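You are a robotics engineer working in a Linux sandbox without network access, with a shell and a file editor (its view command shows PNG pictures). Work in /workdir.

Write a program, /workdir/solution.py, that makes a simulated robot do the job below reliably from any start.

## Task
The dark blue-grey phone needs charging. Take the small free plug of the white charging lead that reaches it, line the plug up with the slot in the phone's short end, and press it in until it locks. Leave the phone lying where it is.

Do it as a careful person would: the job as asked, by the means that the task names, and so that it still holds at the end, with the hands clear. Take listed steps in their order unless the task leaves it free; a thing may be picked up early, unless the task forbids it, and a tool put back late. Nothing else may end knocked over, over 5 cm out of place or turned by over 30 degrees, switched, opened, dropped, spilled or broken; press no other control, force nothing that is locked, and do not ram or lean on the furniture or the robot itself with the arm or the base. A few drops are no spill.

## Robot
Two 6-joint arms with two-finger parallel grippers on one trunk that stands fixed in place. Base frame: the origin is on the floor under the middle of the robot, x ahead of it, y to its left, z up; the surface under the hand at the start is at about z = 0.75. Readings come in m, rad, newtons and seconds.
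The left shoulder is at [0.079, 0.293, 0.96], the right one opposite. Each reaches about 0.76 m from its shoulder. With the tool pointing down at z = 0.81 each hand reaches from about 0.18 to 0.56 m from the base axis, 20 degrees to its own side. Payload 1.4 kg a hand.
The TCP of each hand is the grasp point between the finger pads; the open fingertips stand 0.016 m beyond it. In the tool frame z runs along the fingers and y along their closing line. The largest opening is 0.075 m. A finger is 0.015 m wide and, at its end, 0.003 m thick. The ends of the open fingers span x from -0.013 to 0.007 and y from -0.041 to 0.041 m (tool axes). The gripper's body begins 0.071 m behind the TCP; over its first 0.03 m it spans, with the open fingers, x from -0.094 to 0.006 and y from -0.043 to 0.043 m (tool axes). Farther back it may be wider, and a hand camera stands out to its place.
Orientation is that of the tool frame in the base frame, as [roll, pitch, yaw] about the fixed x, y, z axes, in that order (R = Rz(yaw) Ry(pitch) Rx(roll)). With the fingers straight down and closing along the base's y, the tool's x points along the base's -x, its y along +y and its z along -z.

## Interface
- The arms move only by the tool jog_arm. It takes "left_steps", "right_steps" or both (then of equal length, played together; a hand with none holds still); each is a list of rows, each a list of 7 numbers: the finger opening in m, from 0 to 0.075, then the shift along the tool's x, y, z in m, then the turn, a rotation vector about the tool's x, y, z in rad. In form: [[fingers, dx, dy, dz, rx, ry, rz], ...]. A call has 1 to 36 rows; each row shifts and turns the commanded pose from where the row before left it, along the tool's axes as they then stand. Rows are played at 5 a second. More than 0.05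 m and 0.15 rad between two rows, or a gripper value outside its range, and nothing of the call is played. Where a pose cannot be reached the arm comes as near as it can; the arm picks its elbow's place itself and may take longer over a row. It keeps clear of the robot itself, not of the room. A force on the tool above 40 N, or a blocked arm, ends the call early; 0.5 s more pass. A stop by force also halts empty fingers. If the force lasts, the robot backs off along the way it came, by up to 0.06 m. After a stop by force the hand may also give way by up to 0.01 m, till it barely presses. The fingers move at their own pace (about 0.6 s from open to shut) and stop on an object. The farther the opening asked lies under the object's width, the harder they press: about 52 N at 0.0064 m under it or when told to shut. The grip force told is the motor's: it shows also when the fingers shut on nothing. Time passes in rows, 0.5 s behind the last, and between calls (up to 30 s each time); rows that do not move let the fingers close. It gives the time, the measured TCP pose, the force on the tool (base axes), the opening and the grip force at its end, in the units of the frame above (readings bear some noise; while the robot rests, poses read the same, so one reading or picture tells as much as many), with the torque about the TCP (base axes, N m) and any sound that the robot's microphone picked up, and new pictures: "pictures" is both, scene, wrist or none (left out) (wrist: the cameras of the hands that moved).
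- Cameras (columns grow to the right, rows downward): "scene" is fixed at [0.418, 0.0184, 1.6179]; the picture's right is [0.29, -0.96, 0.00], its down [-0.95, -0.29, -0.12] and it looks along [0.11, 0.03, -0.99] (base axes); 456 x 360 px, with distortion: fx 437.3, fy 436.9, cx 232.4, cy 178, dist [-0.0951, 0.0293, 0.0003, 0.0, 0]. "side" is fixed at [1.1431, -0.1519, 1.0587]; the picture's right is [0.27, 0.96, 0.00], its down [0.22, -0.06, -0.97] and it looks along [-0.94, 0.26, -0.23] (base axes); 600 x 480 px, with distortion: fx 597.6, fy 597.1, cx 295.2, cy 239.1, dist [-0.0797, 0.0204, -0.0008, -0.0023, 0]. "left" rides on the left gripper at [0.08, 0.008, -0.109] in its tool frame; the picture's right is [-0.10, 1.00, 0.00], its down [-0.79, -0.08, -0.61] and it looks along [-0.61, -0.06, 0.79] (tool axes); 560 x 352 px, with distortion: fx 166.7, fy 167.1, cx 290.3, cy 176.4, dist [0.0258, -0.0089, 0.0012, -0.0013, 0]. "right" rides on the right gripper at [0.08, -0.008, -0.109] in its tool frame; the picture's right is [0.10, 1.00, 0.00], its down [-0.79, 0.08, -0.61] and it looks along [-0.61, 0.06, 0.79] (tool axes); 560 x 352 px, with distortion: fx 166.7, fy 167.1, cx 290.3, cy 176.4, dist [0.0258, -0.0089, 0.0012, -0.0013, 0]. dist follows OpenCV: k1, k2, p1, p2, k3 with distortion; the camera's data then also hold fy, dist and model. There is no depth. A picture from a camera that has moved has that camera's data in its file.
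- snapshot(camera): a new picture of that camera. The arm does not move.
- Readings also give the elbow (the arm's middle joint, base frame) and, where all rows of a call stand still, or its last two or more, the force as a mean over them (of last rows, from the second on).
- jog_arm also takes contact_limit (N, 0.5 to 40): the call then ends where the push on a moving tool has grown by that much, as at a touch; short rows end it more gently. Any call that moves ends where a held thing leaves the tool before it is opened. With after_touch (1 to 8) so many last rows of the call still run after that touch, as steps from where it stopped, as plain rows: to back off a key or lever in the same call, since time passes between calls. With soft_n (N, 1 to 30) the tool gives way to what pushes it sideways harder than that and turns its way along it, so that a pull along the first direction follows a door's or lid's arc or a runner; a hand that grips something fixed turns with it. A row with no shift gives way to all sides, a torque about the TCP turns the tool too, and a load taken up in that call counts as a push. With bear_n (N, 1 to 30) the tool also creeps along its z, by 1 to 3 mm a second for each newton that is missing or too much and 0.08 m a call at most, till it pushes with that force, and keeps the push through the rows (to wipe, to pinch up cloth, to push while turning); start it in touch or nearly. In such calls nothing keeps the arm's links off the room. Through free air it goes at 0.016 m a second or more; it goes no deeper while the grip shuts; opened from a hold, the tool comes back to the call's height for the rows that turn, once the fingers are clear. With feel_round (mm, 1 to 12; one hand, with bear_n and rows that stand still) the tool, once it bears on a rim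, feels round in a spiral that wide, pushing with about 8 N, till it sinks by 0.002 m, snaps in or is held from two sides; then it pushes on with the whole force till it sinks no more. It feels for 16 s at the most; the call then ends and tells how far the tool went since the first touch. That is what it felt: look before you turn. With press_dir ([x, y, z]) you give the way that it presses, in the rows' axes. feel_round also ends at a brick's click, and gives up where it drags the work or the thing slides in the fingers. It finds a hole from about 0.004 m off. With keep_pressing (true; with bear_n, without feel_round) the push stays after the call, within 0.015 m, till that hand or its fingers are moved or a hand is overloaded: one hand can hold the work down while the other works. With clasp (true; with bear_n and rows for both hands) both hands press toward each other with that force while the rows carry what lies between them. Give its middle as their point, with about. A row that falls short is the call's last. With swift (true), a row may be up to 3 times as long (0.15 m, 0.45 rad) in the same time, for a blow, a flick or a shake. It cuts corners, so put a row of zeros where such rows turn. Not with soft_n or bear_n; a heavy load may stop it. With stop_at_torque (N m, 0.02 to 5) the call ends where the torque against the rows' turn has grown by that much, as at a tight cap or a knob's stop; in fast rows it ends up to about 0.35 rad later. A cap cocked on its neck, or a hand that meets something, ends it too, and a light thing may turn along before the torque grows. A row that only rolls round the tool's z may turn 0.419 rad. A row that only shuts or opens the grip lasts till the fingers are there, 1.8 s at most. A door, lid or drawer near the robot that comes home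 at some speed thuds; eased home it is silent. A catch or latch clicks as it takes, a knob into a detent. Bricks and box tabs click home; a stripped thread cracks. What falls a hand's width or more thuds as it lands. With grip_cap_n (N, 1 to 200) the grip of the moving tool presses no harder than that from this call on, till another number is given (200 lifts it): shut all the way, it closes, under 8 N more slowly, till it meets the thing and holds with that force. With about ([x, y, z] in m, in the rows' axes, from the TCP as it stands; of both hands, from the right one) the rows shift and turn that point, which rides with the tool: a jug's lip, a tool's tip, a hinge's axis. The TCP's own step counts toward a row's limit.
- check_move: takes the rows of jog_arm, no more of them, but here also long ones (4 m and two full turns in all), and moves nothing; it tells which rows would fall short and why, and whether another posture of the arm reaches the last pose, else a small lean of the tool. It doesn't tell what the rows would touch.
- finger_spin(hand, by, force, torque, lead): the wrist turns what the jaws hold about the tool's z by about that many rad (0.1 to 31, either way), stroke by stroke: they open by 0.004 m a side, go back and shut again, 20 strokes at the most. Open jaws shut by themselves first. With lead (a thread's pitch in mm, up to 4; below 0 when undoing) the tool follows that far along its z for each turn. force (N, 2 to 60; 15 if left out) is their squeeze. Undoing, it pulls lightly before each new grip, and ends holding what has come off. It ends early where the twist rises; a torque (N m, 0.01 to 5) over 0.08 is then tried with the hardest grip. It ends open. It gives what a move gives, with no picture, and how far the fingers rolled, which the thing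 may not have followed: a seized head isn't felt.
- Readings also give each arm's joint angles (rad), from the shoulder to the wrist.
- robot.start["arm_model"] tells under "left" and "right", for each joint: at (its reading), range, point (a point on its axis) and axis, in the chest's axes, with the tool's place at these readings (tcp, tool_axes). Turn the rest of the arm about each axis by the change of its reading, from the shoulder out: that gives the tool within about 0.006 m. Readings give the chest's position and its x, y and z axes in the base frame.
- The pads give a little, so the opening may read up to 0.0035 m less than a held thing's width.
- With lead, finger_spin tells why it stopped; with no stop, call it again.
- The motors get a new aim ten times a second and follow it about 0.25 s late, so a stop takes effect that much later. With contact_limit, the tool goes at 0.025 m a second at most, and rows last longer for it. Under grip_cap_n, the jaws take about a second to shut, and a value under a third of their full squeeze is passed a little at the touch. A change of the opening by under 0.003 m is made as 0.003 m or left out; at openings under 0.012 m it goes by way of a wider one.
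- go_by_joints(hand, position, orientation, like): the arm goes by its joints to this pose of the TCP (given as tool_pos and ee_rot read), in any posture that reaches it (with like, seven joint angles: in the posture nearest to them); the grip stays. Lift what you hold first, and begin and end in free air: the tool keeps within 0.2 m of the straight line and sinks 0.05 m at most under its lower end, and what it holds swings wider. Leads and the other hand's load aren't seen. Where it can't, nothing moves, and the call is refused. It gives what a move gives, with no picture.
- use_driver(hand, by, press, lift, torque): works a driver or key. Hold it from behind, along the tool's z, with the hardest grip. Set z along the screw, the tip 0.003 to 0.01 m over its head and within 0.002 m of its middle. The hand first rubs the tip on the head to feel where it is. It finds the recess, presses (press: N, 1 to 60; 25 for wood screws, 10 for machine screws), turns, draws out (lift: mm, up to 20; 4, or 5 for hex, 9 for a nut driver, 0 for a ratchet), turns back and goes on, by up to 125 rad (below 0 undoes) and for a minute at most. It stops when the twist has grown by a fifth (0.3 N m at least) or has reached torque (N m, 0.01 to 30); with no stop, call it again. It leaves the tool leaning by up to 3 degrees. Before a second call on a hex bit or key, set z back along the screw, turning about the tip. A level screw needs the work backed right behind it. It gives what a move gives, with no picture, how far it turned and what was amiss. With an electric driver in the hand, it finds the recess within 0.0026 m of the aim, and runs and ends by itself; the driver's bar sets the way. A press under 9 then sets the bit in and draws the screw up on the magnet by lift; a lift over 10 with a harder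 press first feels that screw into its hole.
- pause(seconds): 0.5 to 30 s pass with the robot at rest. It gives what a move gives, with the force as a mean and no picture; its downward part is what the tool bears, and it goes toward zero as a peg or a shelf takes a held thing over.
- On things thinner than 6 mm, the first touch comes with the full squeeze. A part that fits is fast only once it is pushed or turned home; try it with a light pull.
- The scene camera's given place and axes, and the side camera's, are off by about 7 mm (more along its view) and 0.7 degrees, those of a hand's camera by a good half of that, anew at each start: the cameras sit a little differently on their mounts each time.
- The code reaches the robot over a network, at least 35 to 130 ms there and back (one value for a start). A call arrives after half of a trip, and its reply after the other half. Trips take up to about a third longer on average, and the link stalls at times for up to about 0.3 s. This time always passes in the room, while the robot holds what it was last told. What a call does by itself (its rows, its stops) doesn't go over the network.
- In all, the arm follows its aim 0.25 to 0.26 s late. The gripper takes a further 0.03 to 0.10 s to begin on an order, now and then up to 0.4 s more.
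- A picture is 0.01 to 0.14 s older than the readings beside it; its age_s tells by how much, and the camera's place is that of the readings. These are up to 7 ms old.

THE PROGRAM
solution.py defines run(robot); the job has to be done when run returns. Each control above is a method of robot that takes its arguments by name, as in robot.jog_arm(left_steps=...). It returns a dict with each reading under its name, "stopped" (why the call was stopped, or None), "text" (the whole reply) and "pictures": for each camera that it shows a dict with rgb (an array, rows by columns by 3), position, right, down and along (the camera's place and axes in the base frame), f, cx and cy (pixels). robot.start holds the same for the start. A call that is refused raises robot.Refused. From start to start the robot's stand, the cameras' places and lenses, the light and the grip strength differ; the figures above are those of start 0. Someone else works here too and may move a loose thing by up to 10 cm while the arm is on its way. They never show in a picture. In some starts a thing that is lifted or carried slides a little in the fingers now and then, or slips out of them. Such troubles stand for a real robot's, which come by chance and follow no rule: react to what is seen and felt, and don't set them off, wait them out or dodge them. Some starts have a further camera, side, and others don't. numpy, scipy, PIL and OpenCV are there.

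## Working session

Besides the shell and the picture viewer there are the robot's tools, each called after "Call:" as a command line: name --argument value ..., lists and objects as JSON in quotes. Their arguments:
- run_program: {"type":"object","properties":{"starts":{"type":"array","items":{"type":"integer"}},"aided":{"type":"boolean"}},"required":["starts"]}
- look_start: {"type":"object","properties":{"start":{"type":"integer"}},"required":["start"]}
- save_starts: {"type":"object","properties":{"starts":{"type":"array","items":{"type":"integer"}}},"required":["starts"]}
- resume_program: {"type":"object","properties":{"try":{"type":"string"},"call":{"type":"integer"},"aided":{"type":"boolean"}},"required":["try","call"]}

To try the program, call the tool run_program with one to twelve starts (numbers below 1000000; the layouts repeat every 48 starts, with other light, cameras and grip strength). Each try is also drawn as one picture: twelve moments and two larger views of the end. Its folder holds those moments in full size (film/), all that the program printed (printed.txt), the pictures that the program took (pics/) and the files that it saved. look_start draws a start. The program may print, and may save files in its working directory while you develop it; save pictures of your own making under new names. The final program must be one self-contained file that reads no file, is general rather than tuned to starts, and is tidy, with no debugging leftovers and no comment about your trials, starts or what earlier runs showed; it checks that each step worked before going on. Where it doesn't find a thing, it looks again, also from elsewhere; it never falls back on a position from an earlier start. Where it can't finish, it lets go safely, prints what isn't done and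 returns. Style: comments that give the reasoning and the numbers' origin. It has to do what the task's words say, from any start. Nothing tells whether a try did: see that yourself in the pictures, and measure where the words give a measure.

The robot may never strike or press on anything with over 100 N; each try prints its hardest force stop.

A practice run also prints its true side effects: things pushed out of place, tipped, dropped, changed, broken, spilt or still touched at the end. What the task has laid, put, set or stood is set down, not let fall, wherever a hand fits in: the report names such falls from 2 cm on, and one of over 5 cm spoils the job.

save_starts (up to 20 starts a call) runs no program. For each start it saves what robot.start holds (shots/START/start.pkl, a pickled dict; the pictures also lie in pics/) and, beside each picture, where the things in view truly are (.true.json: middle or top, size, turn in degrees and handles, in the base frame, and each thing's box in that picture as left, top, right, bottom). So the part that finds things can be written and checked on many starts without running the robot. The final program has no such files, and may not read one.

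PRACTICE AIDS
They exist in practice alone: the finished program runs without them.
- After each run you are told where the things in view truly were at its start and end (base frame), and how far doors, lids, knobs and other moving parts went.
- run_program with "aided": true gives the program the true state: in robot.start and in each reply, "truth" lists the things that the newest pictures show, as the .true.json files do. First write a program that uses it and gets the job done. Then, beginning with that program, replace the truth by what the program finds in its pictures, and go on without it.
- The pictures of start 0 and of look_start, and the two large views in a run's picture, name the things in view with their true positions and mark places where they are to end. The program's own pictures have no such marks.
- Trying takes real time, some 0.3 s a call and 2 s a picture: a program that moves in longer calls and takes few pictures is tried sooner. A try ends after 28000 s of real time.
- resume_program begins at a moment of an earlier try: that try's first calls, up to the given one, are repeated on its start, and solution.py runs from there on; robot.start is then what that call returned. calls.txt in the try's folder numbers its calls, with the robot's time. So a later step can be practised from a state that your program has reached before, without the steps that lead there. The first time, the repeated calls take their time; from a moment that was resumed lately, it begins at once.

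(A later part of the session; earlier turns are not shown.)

View /workdir/view/m0.png

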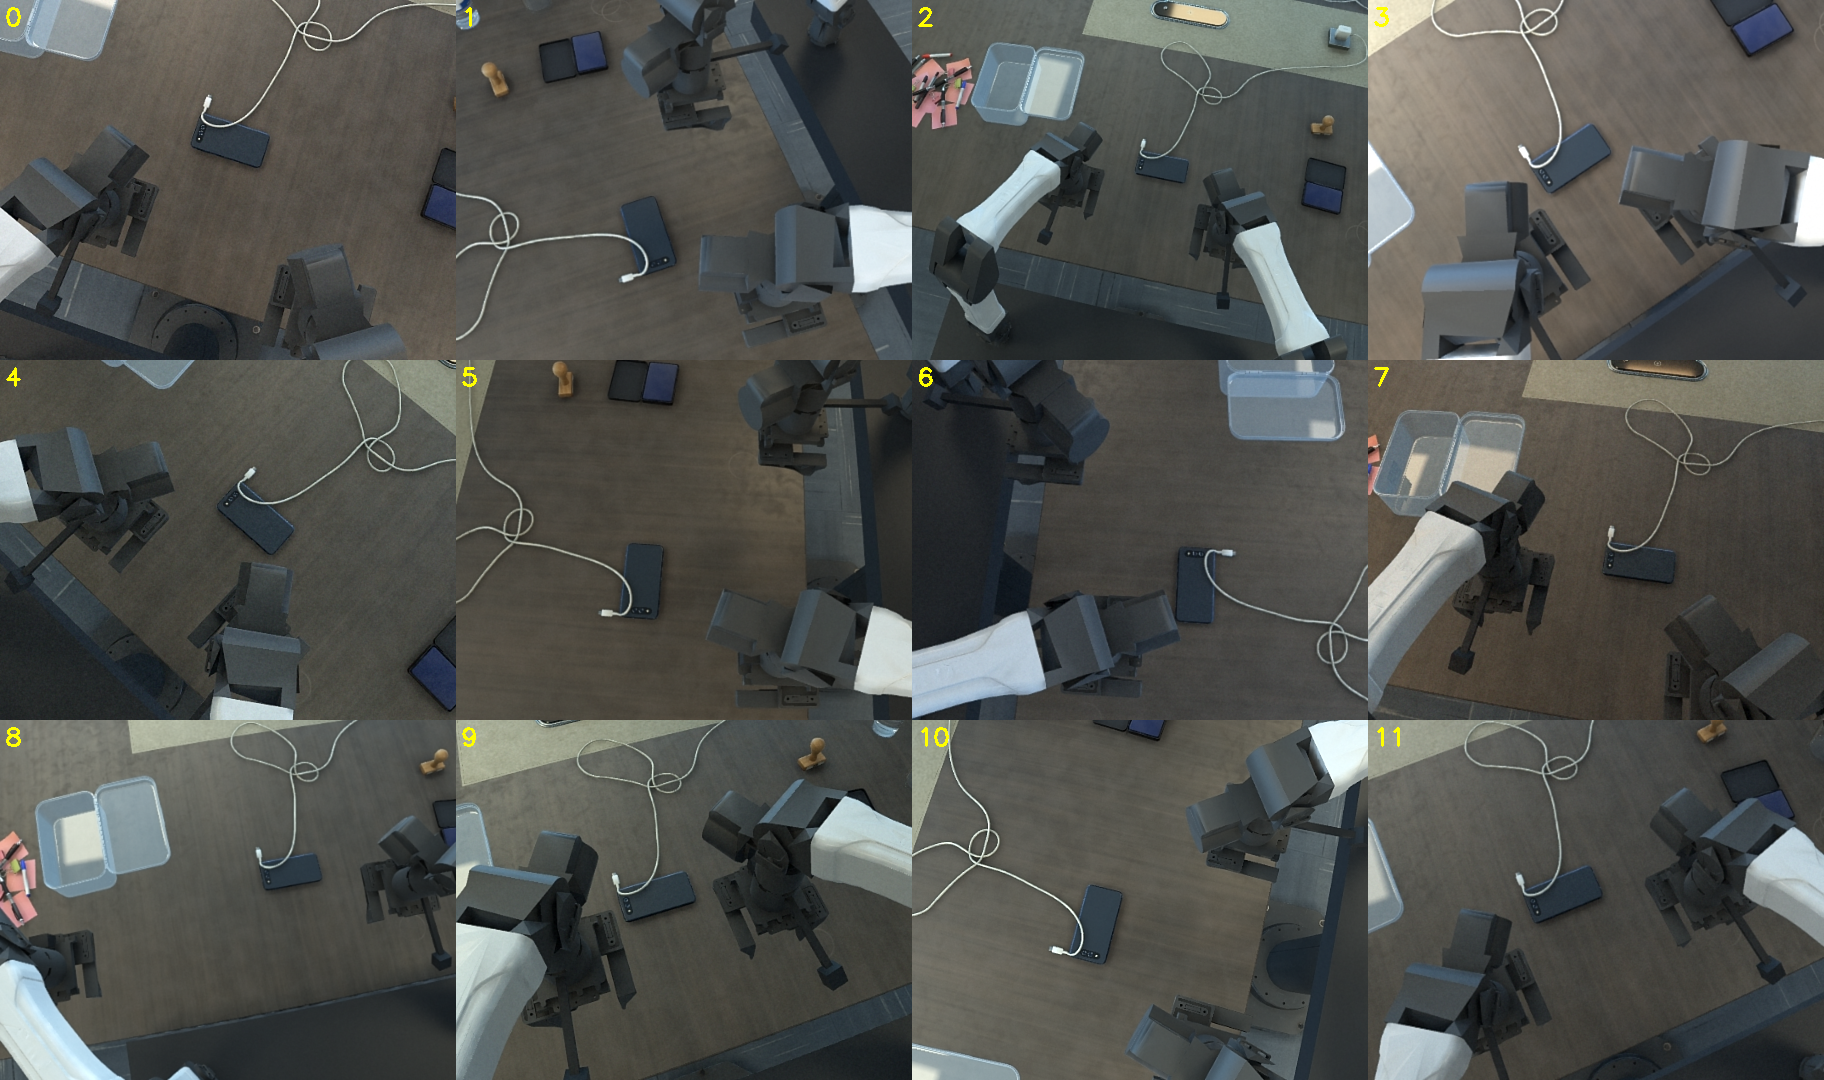

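```bash
cd /workdir; cat > dev/lst.py <<'E'
import pickle, json, numpy as np, cv2
for i in range(48):
    s=pickle.load(open(f'shots/{i}/start.pkl','rb'))
    t=json.load(open(f'shots/{i}/pics/000_scene.true.json'))['things']
    p=s['pictures']['scene']
    print(i,list(s['pictures'])[3:],p['position'].round(2),round(p['f']),[(x['name'][-5:],x.get('centre'),x.get('yaw')) if 'size' in x else x for x in t])
E
python3 dev/lst.py
```

```text
0 ['side'] [0.42 0.02 1.62] 437 [(' plug', [0.64, 0.13, 0.753], -90.0), ('phone', [0.58, 0.063, 0.754], 180.0)]
1 ['side'] [0.53 0.21 1.56] 441 [(' plug', [0.59, 0.03, 0.753], -90.0), ('phone', [0.53, -0.037, 0.754], 180.0), {'name': 'storage box lid', 'centre': [0.687, 0.316, 0.827], 'handles': [[0.692, 0.242, 0.84]], 'moves': 'turns', 'axis': [1.0, 0.06, 0.0], 'pivot': [0.683, 0.389, 0.843], 'now': 182.3, 'shut_open': [0.0, 182.0]}, ('k pad', [0.534, -0.498, 0.757], -94.0)]
2 ['side'] [ 0.11 -0.03  1.91] 441 [(' plug', [0.64, 0.08, 0.753], -90.0), ('phone', [0.58, 0.013, 0.754], 180.0), {'name': 'storage box lid', 'centre': [0.737, 0.366, 0.827], 'handles': [[0.742, 0.292, 0.84]], 'moves': 'turns', 'axis': [1.0, 0.06, 0.0], 'pivot': [0.733, 0.439, 0.843], 'now': 182.3, 'shut_open': [0.0, 182.0], 'box': [109, 46, 172, 121]}]
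3 ['side'] [0.34 0.03 1.6 ] 441 [(' plug', [0.54, 0.08, 0.753], -90.0), ('phone', [0.48, 0.013, 0.754], 180.0), {'name': 'storage box lid', 'centre': [0.637, 0.366, 0.827], 'handles': [[0.642, 0.292, 0.84]], 'moves': 'turns', 'axis': [1.0, 0.06, 0.0], 'pivot': [0.633, 0.439, 0.843], 'now': 182.3, 'shut_open': [0.0, 182.0], 'box': [-3, 135, 47, 258]}]
4 ['side'] [ 0.37 -0.07  1.59] 440 [(' plug', [0.59, 0.08, 0.753], -90.0), ('phone', [0.53, 0.013, 0.754], 180.0), ('k pad', [0.534, -0.448, 0.757], -94.0)]
5 ['side'] [0.48 0.25 1.58] 441 [(' plug', [0.64, 0.13, 0.753], -90.0), ('phone', [0.58, 0.063, 0.754], 180.0), ('k pad', [0.584, -0.398, 0.757], -94.0)]
6 ['side'] [ 0.44 -0.19  1.6 ] 441 [(' plug', [0.59, 0.03, 0.753], -90.0), ('phone', [0.53, -0.037, 0.754], 180.0), ('k pad', [0.534, -0.498, 0.757], -94.0)]
7 ['side'] [0.24 0.03 1.59] 441 [(' plug', [0.64, 0.08, 0.753], -90.0), ('phone', [0.58, 0.013, 0.754], 180.0), {'name': 'storage box lid', 'centre': [0.737, 0.366, 0.827], 'handles': [[0.742, 0.292, 0.84]], 'moves': 'turns', 'axis': [1.0, 0.06, 0.0], 'pivot': [0.733, 0.439, 0.843], 'now': 182.3, 'shut_open': [0.0, 182.0], 'box': [71, 51, 157, 135]}]
8 ['side'] [0.22 0.2  1.67] 395 [(' plug', [0.54, 0.08, 0.753], -90.0), ('phone', [0.48, 0.013, 0.754], 180.0), ('k pad', [0.484, -0.448, 0.757], -94.0), {'name': 'memo note', 'centre': [0.508, 0.693, 0.75], 'corners': [[0.558, 0.674, 0.75], [0.527, 0.743, 0.75], [0.457, 0.713, 0.75], [0.488, 0.643, 0.75]], 'top_z': 0.75, 'own_corners': [[0.488, 0.643, 0.75], [0.558, 0.674, 0.75], [0.527, 0.743, 0.75], [0.457, 0.713, 0.75]], 'lies_open': 1.0, 'box': [3, 170, 37, 207]}, {'name': 'storage box lid', 'centre': [0.637, 0.366, 0.827], 'handles': [[0.642, 0.292, 0.84]], 'moves': 'turns', 'axis': [1.0, 0.06, 0.0], 'pivot': [0.633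, 0.439, 0.843], 'now': 182.3, 'shut_open': [0.0, 182.0], 'box': [94, 56, 171, 154]}, ('e box', [0.628, 0.511, 0.798], -87.0), ('l pen', [0.539, 0.708, 0.755], 113.0)]
9 ['side'] [0.18 0.08 1.54] 441 [(' plug', [0.59, 0.08, 0.753], -90.0), ('phone', [0.53, 0.013, 0.754], -180.0), ('k pad', [0.534, -0.447, 0.757], -94.0)]
10 ['side'] [0.47 0.12 1.6 ] 441 [(' plug', [0.64, 0.13, 0.753], -90.0), ('phone', [0.58, 0.063, 0.754], -180.0), ('k pad', [0.584, -0.397, 0.757], -94.0)]
11 ['side'] [ 0.29 -0.01  1.59] 441 [(' plug', [0.59, 0.03, 0.753], -90.0), ('phone', [0.53, -0.037, 0.754], 180.0), ('k pad', [0.534, -0.498, 0.757], -94.0), {'name': 'storage box lid', 'centre': [0.687, 0.316, 0.827], 'handles': [[0.692, 0.242, 0.84]], 'moves': 'turns', 'axis': [1.0, 0.06, 0.0], 'pivot': [0.683, 0.389, 0.843], 'now': 182.3, 'shut_open': [0.0, 182.0], 'box': [-4, 97, 36, 215]}, {'name': 'ink pad lid', 'centre': [0.61, -0.503, 0.753], 'handles': [[0.647, -0.506, 0.756]], 'moves': 'turns', 'axis': [0.07, 1.0, 0.0], 'pivot': [0.572, -0.5, 0.759], 'now': 179.5, 'shut_open': [0.0, 180.0], 'box': [352, 39, 412, 84]}]
12 ['side'] [0.25 0.01 1.56] 410 [(' plug', [0.64, 0.08, 0.753], -90.0), ('phone', [0.58, 0.013, 0.754], 180.0), {'name': 'storage box lid', 'centre': [0.737, 0.366, 0.827], 'handles': [[0.742, 0.292, 0.84]], 'moves': 'turns', 'axis': [1.0, 0.06, 0.0], 'pivot': [0.733, 0.439, 0.843], 'now': 182.3, 'shut_open': [0.0, 182.0], 'box': [72, 10, 162, 103]}]
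13 ['side'] [0.63 0.03 1.56] 431 [(' plug', [0.54, 0.08, 0.753], -90.0), ('phone', [0.48, 0.013, 0.754], 180.0), {'name': 'storage box lid', 'centre': [0.637, 0.366, 0.827], 'handles': [[0.642, 0.292, 0.84]], 'moves': 'turns', 'axis': [1.0, 0.06, 0.0], 'pivot': [0.633, 0.439, 0.843], 'now': 182.3, 'shut_open': [0.0, 182.0], 'box': [402, 309, 466, 363]}, ('k pad', [0.484, -0.448, 0.757], -94.0)]
14 ['side'] [ 0.14 -0.13  1.9 ] 441 [(' plug', [0.59, 0.08, 0.753], -90.0), ('phone', [0.53, 0.013, 0.754], 180.0), ('k pad', [0.534, -0.448, 0.757], -94.0)]
15 ['side'] [0.54 0.25 1.58] 441 [(' plug', [0.64, 0.13, 0.753], -90.0), ('phone', [0.58, 0.063, 0.754], -180.0), ('k pad', [0.584, -0.397, 0.757], -94.0)]
16 ['side'] [0.65 0.04 1.57] 430 [(' plug', [0.59, 0.03, 0.753], -90.0), ('phone', [0.53, -0.037, 0.754], 180.0), {'name': 'storage box lid', 'centre': [0.687, 0.316, 0.827], 'handles': [[0.692, 0.242, 0.84]], 'moves': 'turns', 'axis': [1.0, 0.06, 0.0], 'pivot': [0.683, 0.389, 0.843], 'now': 182.3, 'shut_open': [0.0, 182.0], 'box': [355, 340, 437, 364]}]
17 ['side'] [0.65 0.   1.6 ] 441 [(' plug', [0.64, 0.08, 0.753], -90.0), ('phone', [0.58, 0.013, 0.754], 180.0)]
18 ['side'] [0.16 0.03 1.56] 441 [(' plug', [0.54, 0.08, 0.753], -90.0), ('phone', [0.48, 0.013, 0.754], 180.0), {'name': 'storage box lid', 'centre': [0.637, 0.366, 0.827], 'handles': [[0.642, 0.292, 0.84]], 'moves': 'turns', 'axis': [1.0, 0.06, 0.0], 'pivot': [0.633, 0.439, 0.843], 'now': 182.3, 'shut_open': [0.0, 182.0], 'box': [-4, 64, 67, 176]}]
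19 ['side'] [0.63 0.18 1.56] 438 [(' plug', [0.59, 0.08, 0.753], -90.0), ('phone', [0.53, 0.013, 0.754], 180.0), {'name': 'storage box lid', 'centre': [0.687, 0.366, 0.827], 'handles': [[0.692, 0.292, 0.84]], 'moves': 'turns', 'axis': [1.0, 0.06, 0.0], 'pivot': [0.683, 0.439, 0.843], 'now': 182.3, 'shut_open': [0.0, 182.0]}, ('k pad', [0.534, -0.448, 0.757], -94.0)]
20 ['side'] [0.19 0.02 1.57] 438 [(' plug', [0.64, 0.13, 0.753], -90.0), ('phone', [0.58, 0.063, 0.754], 180.0), ('k pad', [0.584, -0.398, 0.757], -94.0)]
21 ['side'] [ 0.24 -0.05  1.57] 441 [(' plug', [0.59, 0.03, 0.753], -90.0), ('phone', [0.53, -0.037, 0.754], 180.0), {'name': 'storage box lid', 'centre': [0.687, 0.316, 0.827], 'handles': [[0.692, 0.242, 0.84]], 'moves': 'turns', 'axis': [1.0, 0.06, 0.0], 'pivot': [0.683, 0.389, 0.843], 'now': 182.3, 'shut_open': [0.0, 182.0], 'box': [55, -4, 153, 103]}]
22 ['side'] [ 0.58 -0.04  1.62] 441 [(' plug', [0.64, 0.08, 0.753], -90.0), ('phone', [0.58, 0.013, 0.754], 180.0)]
23 ['side'] [ 0.22 -0.01  1.58] 441 [(' plug', [0.54, 0.08, 0.753], -90.0), ('phone', [0.48, 0.013, 0.754], 180.0), ('k pad', [0.484, -0.448, 0.757], -94.0), {'name': 'ink pad lid', 'centre': [0.56, -0.453, 0.753], 'handles': [[0.597, -0.456, 0.756]], 'moves': 'turns', 'axis': [0.07, 1.0, 0.0], 'pivot': [0.522, -0.45, 0.759], 'now': 179.5, 'shut_open': [0.0, 180.0]}, {'name': 'storage box lid', 'centre': [0.637, 0.366, 0.827], 'handles': [[0.642, 0.292, 0.84]], 'moves': 'turns', 'axis': [1.0, 0.06, 0.0], 'pivot': [0.633, 0.439, 0.843], 'now': 182.3, 'shut_open': [0.0, 182.0], 'box': [39, 3, 130, 100]}]
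24 ['side'] [ 0.32 -0.01  1.58] 441 [(' plug', [0.59, 0.08, 0.753], -90.0), ('phone', [0.53, 0.013, 0.754], 180.0), {'name': 'storage box lid', 'centre': [0.687, 0.366, 0.827], 'handles': [[0.692, 0.292, 0.84]], 'moves': 'turns', 'axis': [1.0, 0.06, 0.0], 'pivot': [0.683, 0.439, 0.843], 'now': 182.3, 'shut_open': [0.0, 182.0], 'box': [-3, -2, 82, 114]}]
25 ['side'] [0.39 0.2  1.62] 441 [(' plug', [0.64, 0.13, 0.753], -90.0), ('phone', [0.58, 0.063, 0.754], 180.0)]
26 ['side'] [0.2  0.04 1.55] 441 [(' plug', [0.59, 0.03, 0.753], -90.0), ('phone', [0.53, -0.037, 0.754], 180.0), {'name': 'storage box lid', 'centre': [0.687, 0.316, 0.827], 'handles': [[0.692, 0.242, 0.84]], 'moves': 'turns', 'axis': [1.0, 0.06, 0.0], 'pivot': [0.683, 0.389, 0.843], 'now': 182.3, 'shut_open': [0.0, 182.0], 'box': [-4, 94, 32, 206]}]
27 ['side'] [0.11 0.12 1.89] 441 [(' plug', [0.64, 0.08, 0.753], -90.0), ('phone', [0.58, 0.013, 0.754], 180.0)]
28 ['side'] [0.17 0.1  1.56] 441 [(' plug', [0.54, 0.08, 0.753], -90.0), ('phone', [0.48, 0.013, 0.754], 180.0), {'name': 'storage box lid', 'centre': [0.637, 0.366, 0.827], 'handles': [[0.642, 0.292, 0.84]], 'moves': 'turns', 'axis': [1.0, 0.06, 0.0], 'pivot': [0.633, 0.439, 0.843], 'now': 182.3, 'shut_open': [0.0, 182.0], 'box': [-4, 119, 17, 201]}]
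29 ['side'] [ 0.44 -0.14  1.59] 441 [(' plug', [0.59, 0.08, 0.753], -90.0), ('phone', [0.53, 0.013, 0.754], 180.0), ('k pad', [0.534, -0.448, 0.757], -94.0)]
30 ['side'] [0.42 0.05 1.6 ] 441 [(' plug', [0.59, 0.03, 0.753], -90.0), ('phone', [0.53, -0.037, 0.754], 180.0)]
31 ['side'] [ 0.5  -0.15  1.61] 441 [(' plug', [0.64, 0.08, 0.753], -90.0), ('phone', [0.58, 0.013, 0.754], 180.0), ('k pad', [0.584, -0.448, 0.757], -94.0)]
32 ['side'] [ 0.52 -0.27  1.57] 441 [(' plug', [0.54, 0.08, 0.753], -90.0), ('phone', [0.48, 0.013, 0.754], 180.0), ('k pad', [0.484, -0.448, 0.757], -94.0), {'name': 'ink pad lid', 'centre': [0.56, -0.453, 0.753], 'handles': [[0.597, -0.456, 0.756]], 'moves': 'turns', 'axis': [0.07, 1.0, 0.0], 'pivot': [0.522, -0.45, 0.759], 'now': 179.5, 'shut_open': [0.0, 180.0]}, {'name': 'storage box lid', 'centre': [0.637, 0.366, 0.827], 'handles': [[0.642, 0.292, 0.84]], 'moves': 'turns', 'axis': [1.0, 0.06, 0.0], 'pivot': [0.633, 0.439, 0.843], 'now': 182.3, 'shut_open': [0.0, 182.0], 'box': [368, 52, 468, 140]}]
33 ['side'] [ 0.23 -0.    1.57] 441 [(' plug', [0.59, 0.08, 0.753], -90.0), ('phone', [0.53, 0.013, 0.754], 180.0), {'name': 'storage box lid', 'centre': [0.687, 0.366, 0.827], 'handles': [[0.692, 0.292, 0.84]], 'moves': 'turns', 'axis': [1.0, 0.06, 0.0], 'pivot': [0.683, 0.439, 0.843], 'now': 182.3, 'shut_open': [0.0, 182.0], 'box': [25, 31, 112, 125]}]
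34 ['side'] [0.44 0.06 1.6 ] 441 [(' plug', [0.54, 0.08, 0.753], -90.0), ('phone', [0.48, 0.013, 0.754], -180.0), ('k pad', [0.484, -0.447, 0.757], -94.0), {'name': 'storage box lid', 'centre': [0.637, 0.366, 0.827], 'handles': [[0.642, 0.292, 0.84]], 'moves': 'turns', 'axis': [1.0, 0.06, 0.0], 'pivot': [0.633, 0.44, 0.843], 'now': 182.3, 'shut_open': [0.0, 182.0]}]
35 ['side'] [0.17 0.02 1.67] 389 [(' plug', [0.59, 0.08, 0.753], -90.0), ('phone', [0.53, 0.013, 0.754], 180.0), {'name': 'memo note', 'centre': [0.558, 0.693, 0.75], 'corners': [[0.608, 0.674, 0.75], [0.577, 0.743, 0.75], [0.507, 0.713, 0.75], [0.538, 0.643, 0.75]], 'top_z': 0.75, 'own_corners': [[0.538, 0.643, 0.75], [0.608, 0.674, 0.75], [0.577, 0.743, 0.75], [0.507, 0.713, 0.75]], 'lies_open': 1.0, 'box': [93, 39, 124, 63]}, ('l pen', [0.589, 0.708, 0.755], 113.0), ('k pad', [0.534, -0.448, 0.757], -94.0), ('arker', [0.632, 0.665, 0.755], -84.0), ('e box', [0.678, 0.511, 0.798], -87.0), {'name': 'medium pink clip jaw', 'centre': [0.604, 0.735, 0.756], 'moves': 'turns', 'axis': [0.85, -0.53, -0.02], 'pivot': [0.599, 0.728, 0.759], 'now': -0.0, 'shut_open': [0.0, 36.0], 'box': [102, 28, 111, 34]}, {'name': 'memo note', 'centre': [0.546, 0.795, 0.75], 'corners': [[0.59, 0.827, 0.75], [0.515, 0.839, 0.75], [0.503, 0.764, 0.75], [0.578, 0.752, 0.75]], 'top_z': 0.75, 'own_corners': [[0.578, 0.752, 0.75], [0.59, 0.827, 0.75], [0.515, 0.839, 0.75], [0.503, 0.764, 0.75]], 'lies_open': 1.0, 'box': [66, 27, 92, 47]}, {'name': 'memo note', 'centre': [0.646, 0.68, 0.75], 'corners': [[0.685, 0.716, 0.75], [0.609, 0.719, 0.75], [0.607, 0.643, 0.75], [0.683, 0.64, 0.75]], 'top_z': 0.75, 'own_corners': [[0.685, 0.716, 0.75], [0.609, 0.719, 0.75], [0.607, 0.643, 0.75], [0.683, 0.64, 0.75]], 'lies_open': 1.0, 'box': [115, 20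, 149, 46]}, ('n cap', [0.58, 0.785, 0.755], 83.0), {'name': 'memo note', 'centre': [0.593, 0.767, 0.751], 'corners': [[0.634, 0.732, 0.75], [0.629, 0.808, 0.75], [0.553, 0.802, 0.751], [0.559, 0.727, 0.756]], 'top_z': 0.756, 'own_corners': [[0.629, 0.808, 0.75], [0.553, 0.802, 0.751], [0.559, 0.727, 0.756], [0.634, 0.732, 0.75]], 'lies_open': 1.0, 'box': [79, 20, 114, 44]}, {'name': 'storage box lid', 'centre': [0.687, 0.366, 0.827], 'handles': [[0.692, 0.292, 0.84]], 'moves': 'turns', 'axis': [1.0, 0.06, 0.0], 'pivot': [0.683, 0.439, 0.843], 'now': 182.3, 'shut_open': [0.0, 182.0], 'box': [184, 11, 270, 94]}, ('r cap', [0.671, 0.669, 0.756], -84.0), {'name': 'ink pad lid', 'centre': [0.61, -0.453, 0.753], 'handles': [[0.647, -0.456, 0.756]], 'moves': 'turns', 'axis': [0.07, 1.0, 0.0], 'pivot': [0.572, -0.45, 0.759], 'now': 179.5, 'shut_open': [0.0, 180.0]}, {'name': 'large green clip jaw', 'centre': [0.672, 0.69, 0.758], 'moves': 'turns', 'axis': [0.94, 0.34, 0.0], 'pivot': [0.676, 0.68, 0.762], 'now': -0.0, 'shut_open': [0.0, 36.0], 'box': [129, 17, 138, 26]}]
36 ['side'] [ 0.21 -0.01  1.59] 441 [(' plug', [0.54, 0.08, 0.753], -90.0), ('phone', [0.48, 0.013, 0.754], 180.0), ('k pad', [0.484, -0.448, 0.757], -94.0), {'name': 'ink pad lid', 'centre': [0.56, -0.453, 0.753], 'handles': [[0.597, -0.456, 0.756]], 'moves': 'turns', 'axis': [0.07, 1.0, 0.0], 'pivot': [0.522, -0.45, 0.759], 'now': 179.5, 'shut_open': [0.0, 180.0], 'box': [455, 121, 468, 146]}, {'name': 'storage box lid', 'centre': [0.637, 0.366, 0.827], 'handles': [[0.642, 0.292, 0.84]], 'moves': 'turns', 'axis': [1.0, 0.06, 0.0], 'pivot': [0.633, 0.439, 0.843], 'now': 182.3, 'shut_open': [0.0, 182.0], 'box': [-3, 27, 82, 125]}]
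37 ['side'] [ 0.28 -0.14  1.58] 438 [(' plug', [0.59, 0.08, 0.753], -90.0), ('phone', [0.53, 0.013, 0.754], 180.0), ('k pad', [0.534, -0.448, 0.757], -94.0), {'name': 'ink pad lid', 'centre': [0.61, -0.453, 0.753], 'handles': [[0.647, -0.456, 0.756]], 'moves': 'turns', 'axis': [0.07, 1.0, 0.0], 'pivot': [0.572, -0.45, 0.759], 'now': 179.5, 'shut_open': [0.0, 180.0], 'box': [445, 324, 466, 362]}]
38 ['side'] [0.51 0.09 1.6 ] 441 [(' plug', [0.59, 0.08, 0.753], -90.0), ('phone', [0.53, 0.013, 0.754], -180.0), ('k pad', [0.534, -0.447, 0.757], -94.0)]
39 ['side'] [0.2  0.   1.56] 441 [(' plug', [0.59, 0.08, 0.753], -90.0), ('phone', [0.53, 0.013, 0.754], 180.0), ('k pad', [0.534, -0.448, 0.757], -94.0), {'name': 'ink pad lid', 'centre': [0.61, -0.453, 0.753], 'handles': [[0.647, -0.456, 0.756]], 'moves': 'turns', 'axis': [0.07, 1.0, 0.0], 'pivot': [0.572, -0.45, 0.759], 'now': 179.5, 'shut_open': [0.0, 180.0]}]
40 ['side'] [ 0.19 -0.08  1.56] 441 [(' plug', [0.59, 0.08, 0.753], -90.0), ('phone', [0.53, 0.013, 0.754], 180.0), ('k pad', [0.534, -0.448, 0.757], -94.0), {'name': 'ink pad lid', 'centre': [0.61, -0.453, 0.753], 'handles': [[0.647, -0.456, 0.756]], 'moves': 'turns', 'axis': [0.07, 1.0, 0.0], 'pivot': [0.572, -0.45, 0.759], 'now': 179.5, 'shut_open': [0.0, 180.0]}]
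41 ['side'] [0.34 0.06 1.59] 441 [(' plug', [0.59, 0.08, 0.753], -90.0), ('phone', [0.53, 0.013, 0.754], 180.0), {'name': 'storage box lid', 'centre': [0.687, 0.366, 0.827], 'handles': [[0.692, 0.292, 0.84]], 'moves': 'turns', 'axis': [1.0, 0.06, 0.0], 'pivot': [0.683, 0.439, 0.843], 'now': 182.3, 'shut_open': [0.0, 182.0], 'box': [-3, 118, 55, 254]}]
42 ['side'] [ 0.65 -0.1   1.56] 441 [(' plug', [0.59, 0.08, 0.753], -90.0), ('phone', [0.53, 0.013, 0.754], 180.0), ('k pad', [0.534, -0.448, 0.757], -94.0)]
43 ['side'] [ 0.5  -0.01  1.6 ] 441 [(' plug', [0.59, 0.08, 0.753], -90.0), ('phone', [0.53, 0.013, 0.754], 180.0), {'name': 'storage box lid', 'centre': [0.687, 0.366, 0.827], 'handles': [[0.692, 0.292, 0.84]], 'moves': 'turns', 'axis': [1.0, 0.06, 0.0], 'pivot': [0.683, 0.439, 0.843], 'now': 182.3, 'shut_open': [0.0, 182.0], 'box': [397, 87, 468, 221]}]
44 ['side'] [0.54 0.19 1.57] 441 [(' plug', [0.59, 0.08, 0.753], -90.0), ('phone', [0.53, 0.013, 0.754], 180.0)]
45 ['side'] [0.23 0.02 1.57] 441 [(' plug', [0.59, 0.08, 0.753], -90.0), ('phone', [0.53, 0.013, 0.754], 180.0)]
46 ['side'] [ 0.64 -0.18  1.55] 441 [(' plug', [0.59, 0.08, 0.753], -90.0), ('phone', [0.53, 0.013, 0.754], 180.0), ('k pad', [0.534, -0.448, 0.757], -94.0)]
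47 ['side'] [0.19 0.01 1.56] 441 [(' plug', [0.59, 0.08, 0.753], -90.0), ('phone', [0.53, 0.013, 0.754], 180.0), ('k pad', [0.534, -0.448, 0.757], -94.0), {'name': 'ink pad lid', 'centre': [0.61, -0.453, 0.753], 'handles': [[0.647, -0.456, 0.756]], 'moves': 'turns', 'axis': [0.07, 1.0, 0.0], 'pivot': [0.572, -0.45, 0.759], 'now': 179.5, 'shut_open': [0.0, 180.0], 'box': [453, 139, 468, 162]}]
```

View /workdir/view/m1.png

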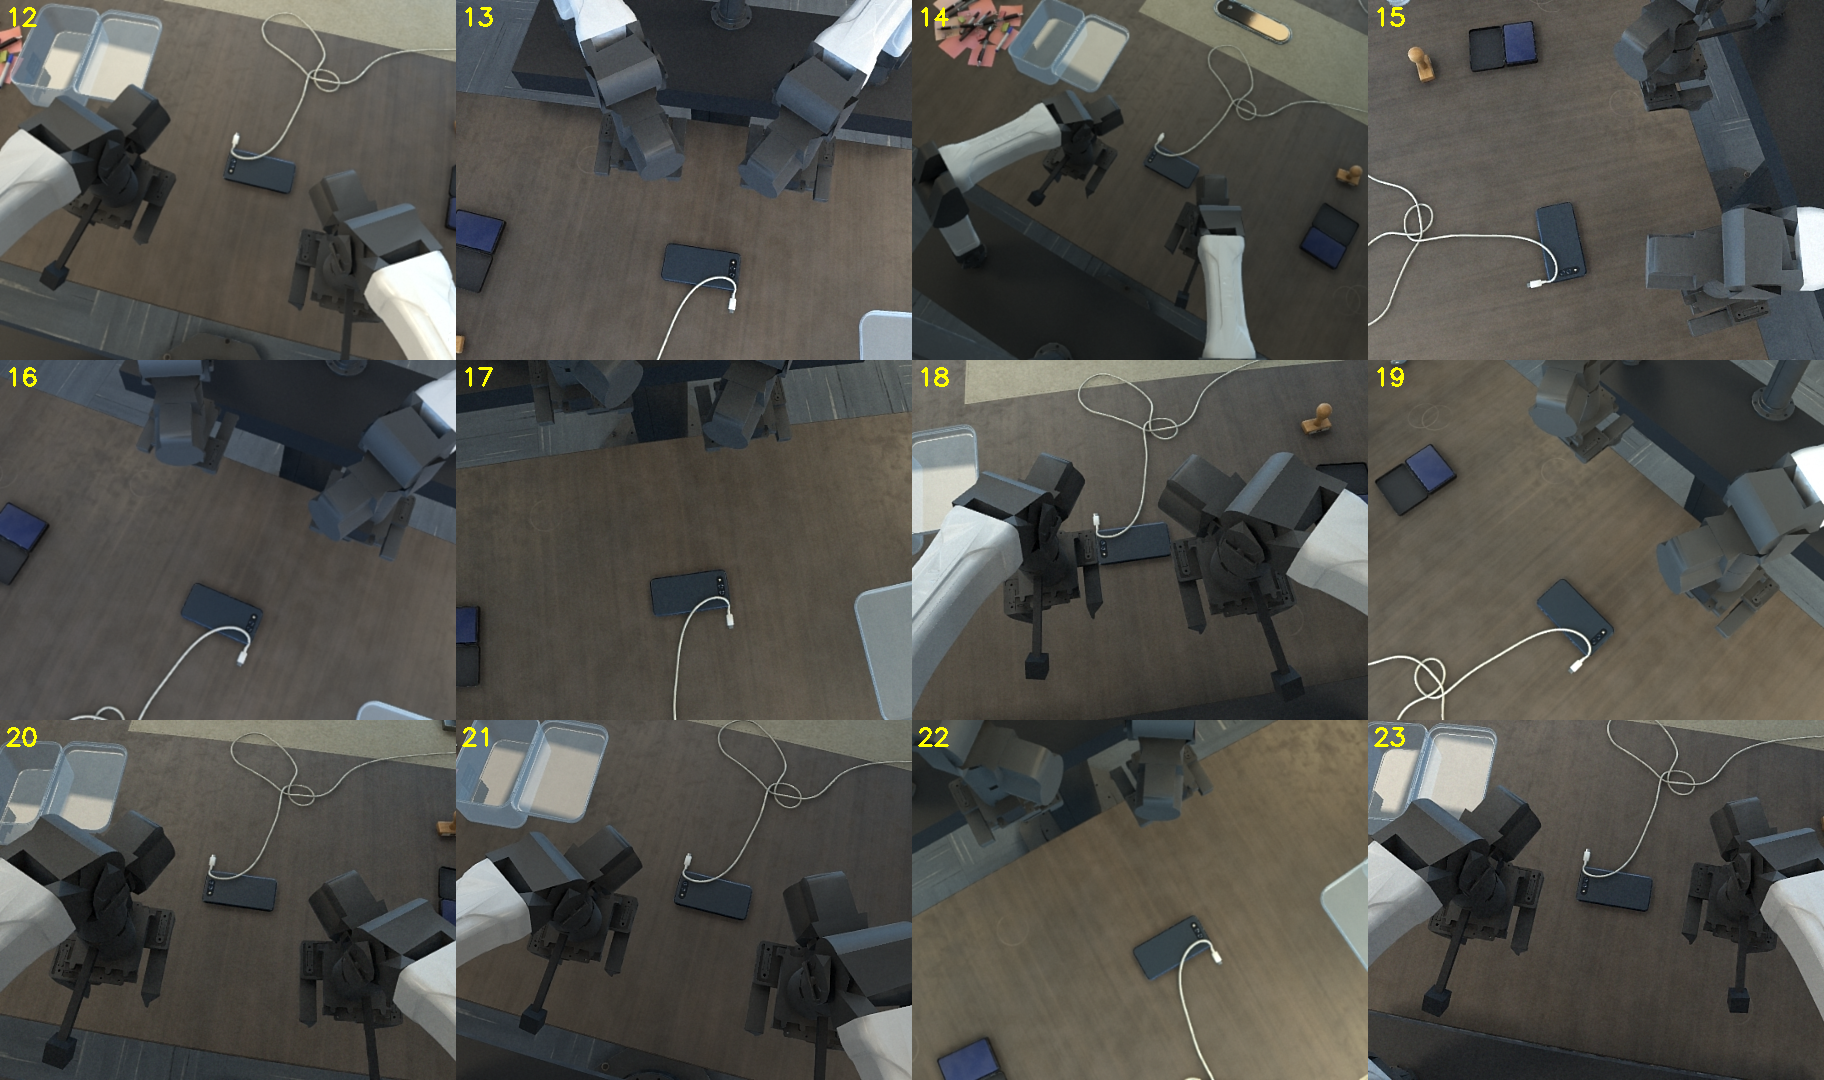

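```bash
cd /workdir; cat > dev/kin.py <<'E'
import numpy as np, pickle
from scipy.spatial.transform import Rotation as Ro
from scipy.optimize import least_squares
class Arm:
    def __init__(s, start, hand):
        m=start['arm_model'][hand]
        C=np.array(start['chest axes']).T; c=np.array(start['chest position'])
        k=[i for i in range(7) if np.linalg.norm(m['axis'][i])>.5]
        s.k=k
        s.at=np.array(m['at'])[k]; s.rng=np.array(m['range'])[k]
        s.pt=np.array(m['point'])[k]@C.T+c; s.ax=np.array(m['axis'])[k]@C.T
        s.ax/=np.linalg.norm(s.ax,axis=1)[:,None]
        s.p=C@np.array(m['tcp'])+c; s.R=Ro.from_matrix(C@np.array(m['tool_axes']).T).as_matrix()
    def fk(s,q,full=False):
        R=np.eye(3); t=np.zeros(3); P=[];A=[]
        for a,p,d in zip(s.ax,s.pt,np.asarray(q)-s.at):
            P.append(R@p+t);A.append(R@a)
            Q=Ro.from_rotvec(a*d).as_matrix()
            t=t+R@(p-Q@p); R=R@Q
        if full: return R@s.p+t,R@s.R,np.array(P),np.array(A)
        return R@s.p+t,R@s.R
    def ik(s,p,R,q0=None):
        def f(q):
            a,B=s.fk(q); return np.r_[a-p,0.2*Ro.from_matrix(B@R.T).as_rotvec()]
        q0=s.at if q0 is None else q0
        r=least_squares(f,np.clip(q0,s.rng[:,0]+1e-3,s.rng[:,1]-1e-3),bounds=(s.rng[:,0],s.rng[:,1]))
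        return r.x,np.linalg.norm(r.fun)
def tool(head,lean,roll=0):
    """head: direction (deg) of tool -x when upright; lean forward; roll about heading"""
    R0=np.diag([-1.,1,-1])
    return (Ro.from_euler('z',head,degrees=True)*Ro.from_euler('x',roll,degrees=True)*Ro.from_euler('y',-lean,degrees=True)).as_matrix()@R0
if __name__=='__main__':
    s=pickle.load(open('shots/0/start.pkl','rb'))
    L,Rr=Arm(s,'left'),Arm(s,'right')
    np.set_printoptions(precision=2,suppress=True,linewidth=200)
    for ph in [(.58,.063),(.58,.013),(.53,.013),(.53,-.037),(.48,.013)]:
        print('phone',ph)
        for nm,arm,p,h,rl in [('L pick',L,(ph[0]+.058,ph[1]+.067,.765),0,0),('R pick',Rr,(ph[0]+.058,ph[1]+.067,.765),0,0),('R ins',Rr,(ph[0],ph[1]-.095,.765),90,0),('R ins r5',Rr,(ph[0],ph[1]-.095,.765),90,5),('R ins r10',Rr,(ph[0],ph[1]-.095,.765),90,10)]:
            o=[]
            for lean in (0,10,20,30,35,40,45,50):
                q,e=arm.ik(np.array(p),tool(h,lean,rl))
                o.append(f'{lean}:'+(f'el{q[2]:.2f}' if e<1e-4 else f'X{e*1000:.0f}mm'))
            print('  ',nm,' '.join(o),q, tool(h,0,rl)[:,2])
E
python3 dev/kin.py
python3 - <<'E'
import cv2
a=cv2.imread('/workdir/shots/3/pics/000_side.png'); b=cv2.imread('/workdir/shots/13/pics/000_side.png'); c=cv2.imread('/workdir/shots/16/pics/000_side.png');d=cv2.imread('/workdir/shots/17/pics/000_side.png')
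e=cv2.imread('/workdir/shots/18/pics/000_side.png');f=cv2.imread('/workdir/shots/19/pics/000_side.png')
import numpy as np
cv2.imwrite('/workdir/view/a.png',np.vstack([np.hstack([a,b,e]),np.hstack([c,d,f])]))
E
```

```text
phone (0.58, 0.063)
   L pick 0:X70mm 10:X44mm 20:X18mm 30:el0.66 35:el0.93 40:el1.12 45:el1.27 50:el1.39 [ 0.34  1.02  1.39 -0.12  1.83  0.22] [ 0.  0. -1.]
   R pick 0:X141mm 10:X120mm 20:X99mm 30:X78mm 35:X69mm 40:X59mm 45:X50mm 50:X41mm [0.72 1.61 0.24 0.41 2.07 0.46] [ 0.  0. -1.]
   R ins 0:X46mm 10:X33mm 20:X20mm 30:X9mm 35:X4mm 40:el0.36 45:el0.60 50:el0.72 [ 0.31  1.31  0.72  0.76  0.75 -1.1 ] [ 0.  0. -1.]
   R ins r5 0:X57mm 10:X45mm 20:X32mm 30:X21mm 35:X16mm 40:X11mm 45:X6mm 50:X1mm [ 0.31  1.54  0.24  1.08  0.73 -1.09] [-0.09  0.   -1.  ]
   R ins r10 0:X69mm 10:X57mm 20:X44mm 30:X33mm 35:X27mm 40:X22mm 45:X17mm 50:X12mm [ 0.3   1.54  0.24  1.1   0.71 -1.05] [-0.17  0.   -0.98]
phone (0.58, 0.013)
   L pick 0:X80mm 10:X54mm 20:X29mm 30:X4mm 35:el0.68 40:el0.93 45:el1.11 50:el1.24 [ 0.43  1.09  1.24 -0.02  1.9   0.29] [ 0.  0. -1.]
   R pick 0:X124mm 10:X101mm 20:X79mm 30:X57mm 35:X47mm 40:X37mm 45:X27mm 50:X17mm [0.67 1.59 0.24 0.5  2.05 0.45] [ 0.  0. -1.]
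   R ins 0:X30mm 10:X19mm 20:X9mm 30:X0mm 35:el0.54 40:el0.67 45:el0.75 50:el0.82 [ 0.22  1.25  0.82  0.81  0.73 -1.23] [ 0.  0. -1.]
   R ins r5 0:X42mm 10:X32mm 20:X22mm 30:X12mm 35:X8mm 40:X5mm 45:X1mm 50:el0.47 [ 0.22  1.42  0.47  1.07  0.71 -1.23] [-0.09  0.   -1.  ]
   R ins r10 0:X55mm 10:X44mm 20:X34mm 30:X25mm 35:X20mm 40:X16mm 45:X12mm 50:X9mm [ 0.22  1.54  0.24  1.22  0.69 -1.2 ] [-0.17  0.   -0.98]
phone (0.53, 0.013)
   L pick 0:X50mm 10:X25mm 20:el0.27 30:el1.02 35:el1.19 40:el1.33 45:el1.46 50:el1.56 [ 0.47  0.94  1.56 -0.17  1.93  0.32] [ 0.  0. -1.]
   R pick 0:X97mm 10:X75mm 20:X53mm 30:X31mm 35:X21mm 40:X11mm 45:X1mm 50:el0.68 [0.73 1.35 0.68 0.38 2.1  0.52] [ 0.  0. -1.]
   R ins 0:X2mm 10:el0.73 20:el0.95 30:el1.11 35:el1.17 40:el1.22 45:el1.27 50:el1.31 [ 0.25  1.01  1.31  0.54  0.73 -1.2 ] [ 0.  0. -1.]
   R ins r5 0:X14mm 10:X3mm 20:el0.69 30:el0.90 35:el0.98 40:el1.05 45:el1.11 50:el1.16 [ 0.24  1.08  1.16  0.7   0.71 -1.2 ] [-0.09  0.   -1.  ]
   R ins r10 0:X26mm 10:X15mm 20:X4mm 30:el0.60 35:el0.73 40:el0.83 45:el0.92 50:el0.99 [ 0.24  1.17  0.99  0.87  0.69 -1.2 ] [-0.17  0.   -0.98]
phone (0.53, -0.037)
   L pick 0:X62mm 10:X38mm 20:X14mm 30:el0.72 35:el0.96 40:el1.13 45:el1.27 50:el1.38 [ 0.56  1.02  1.38 -0.05  1.99  0.38] [ 0.  0. -1.]
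   R pick 0:X80mm 10:X57mm 20:X34mm 30:X12mm 35:X1mm 40:el0.73 45:el0.94 50:el1.09 [0.66 1.16 1.09 0.14 2.06 0.46] [ 0.  0. -1.]
   R ins 0:el0.78 10:el0.97 20:el1.11 30:el1.21 35:el1.24 40:el1.28 45:el1.30 50:el1.32 [ 0.15  1.    1.32  0.65  0.71 -1.35] [ 0.  0. -1.]
   R ins r5 0:X0mm 10:el0.71 20:el0.89 30:el1.02 35:el1.07 40:el1.11 45:el1.14 50:el1.17 [ 0.14  1.08  1.17  0.81  0.7  -1.35] [-0.09  0.   -1.  ]
   R ins r10 0:X12mm 10:X4mm 20:el0.57 30:el0.78 35:el0.85 40:el0.90 45:el0.95 50:el0.99 [ 0.14  1.17  0.99  0.99  0.69 -1.35] [-0.17  0.   -0.98]
phone (0.48, 0.013)
   L pick 0:X21mm 10:el0.55 20:el1.08 30:el1.39 35:el1.52 40:el1.63 45:el1.72 50:el1.81 [ 0.53  0.82  1.81 -0.29  1.97  0.36] [ 0.  0. -1.]
   R pick 0:X71mm 10:X49mm 20:X28mm 30:X7mm 35:el0.49 40:el0.79 45:el0.97 50:el1.10 [0.79 1.15 1.1  0.19 2.14 0.57] [ 0.  0. -1.]
   R ins 0:el1.02 10:el1.21 20:el1.36 30:el1.48 35:el1.53 40:el1.57 45:el1.61 50:el1.65 [ 0.28  0.85  1.65  0.34  0.74 -1.16] [ 0.  0. -1.]
   R ins r5 0:el0.82 10:el1.04 20:el1.21 30:el1.34 35:el1.40 40:el1.45 45:el1.49 50:el1.53 [ 0.27  0.9   1.53  0.48  0.72 -1.16] [-0.09  0.   -1.  ]
   R ins r10 0:el0.48 10:el0.83 20:el1.03 30:el1.19 35:el1.25 40:el1.31 45:el1.36 50:el1.41 [ 0.26  0.96  1.41  0.63  0.69 -1.16] [-0.17  0.   -0.98]
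```

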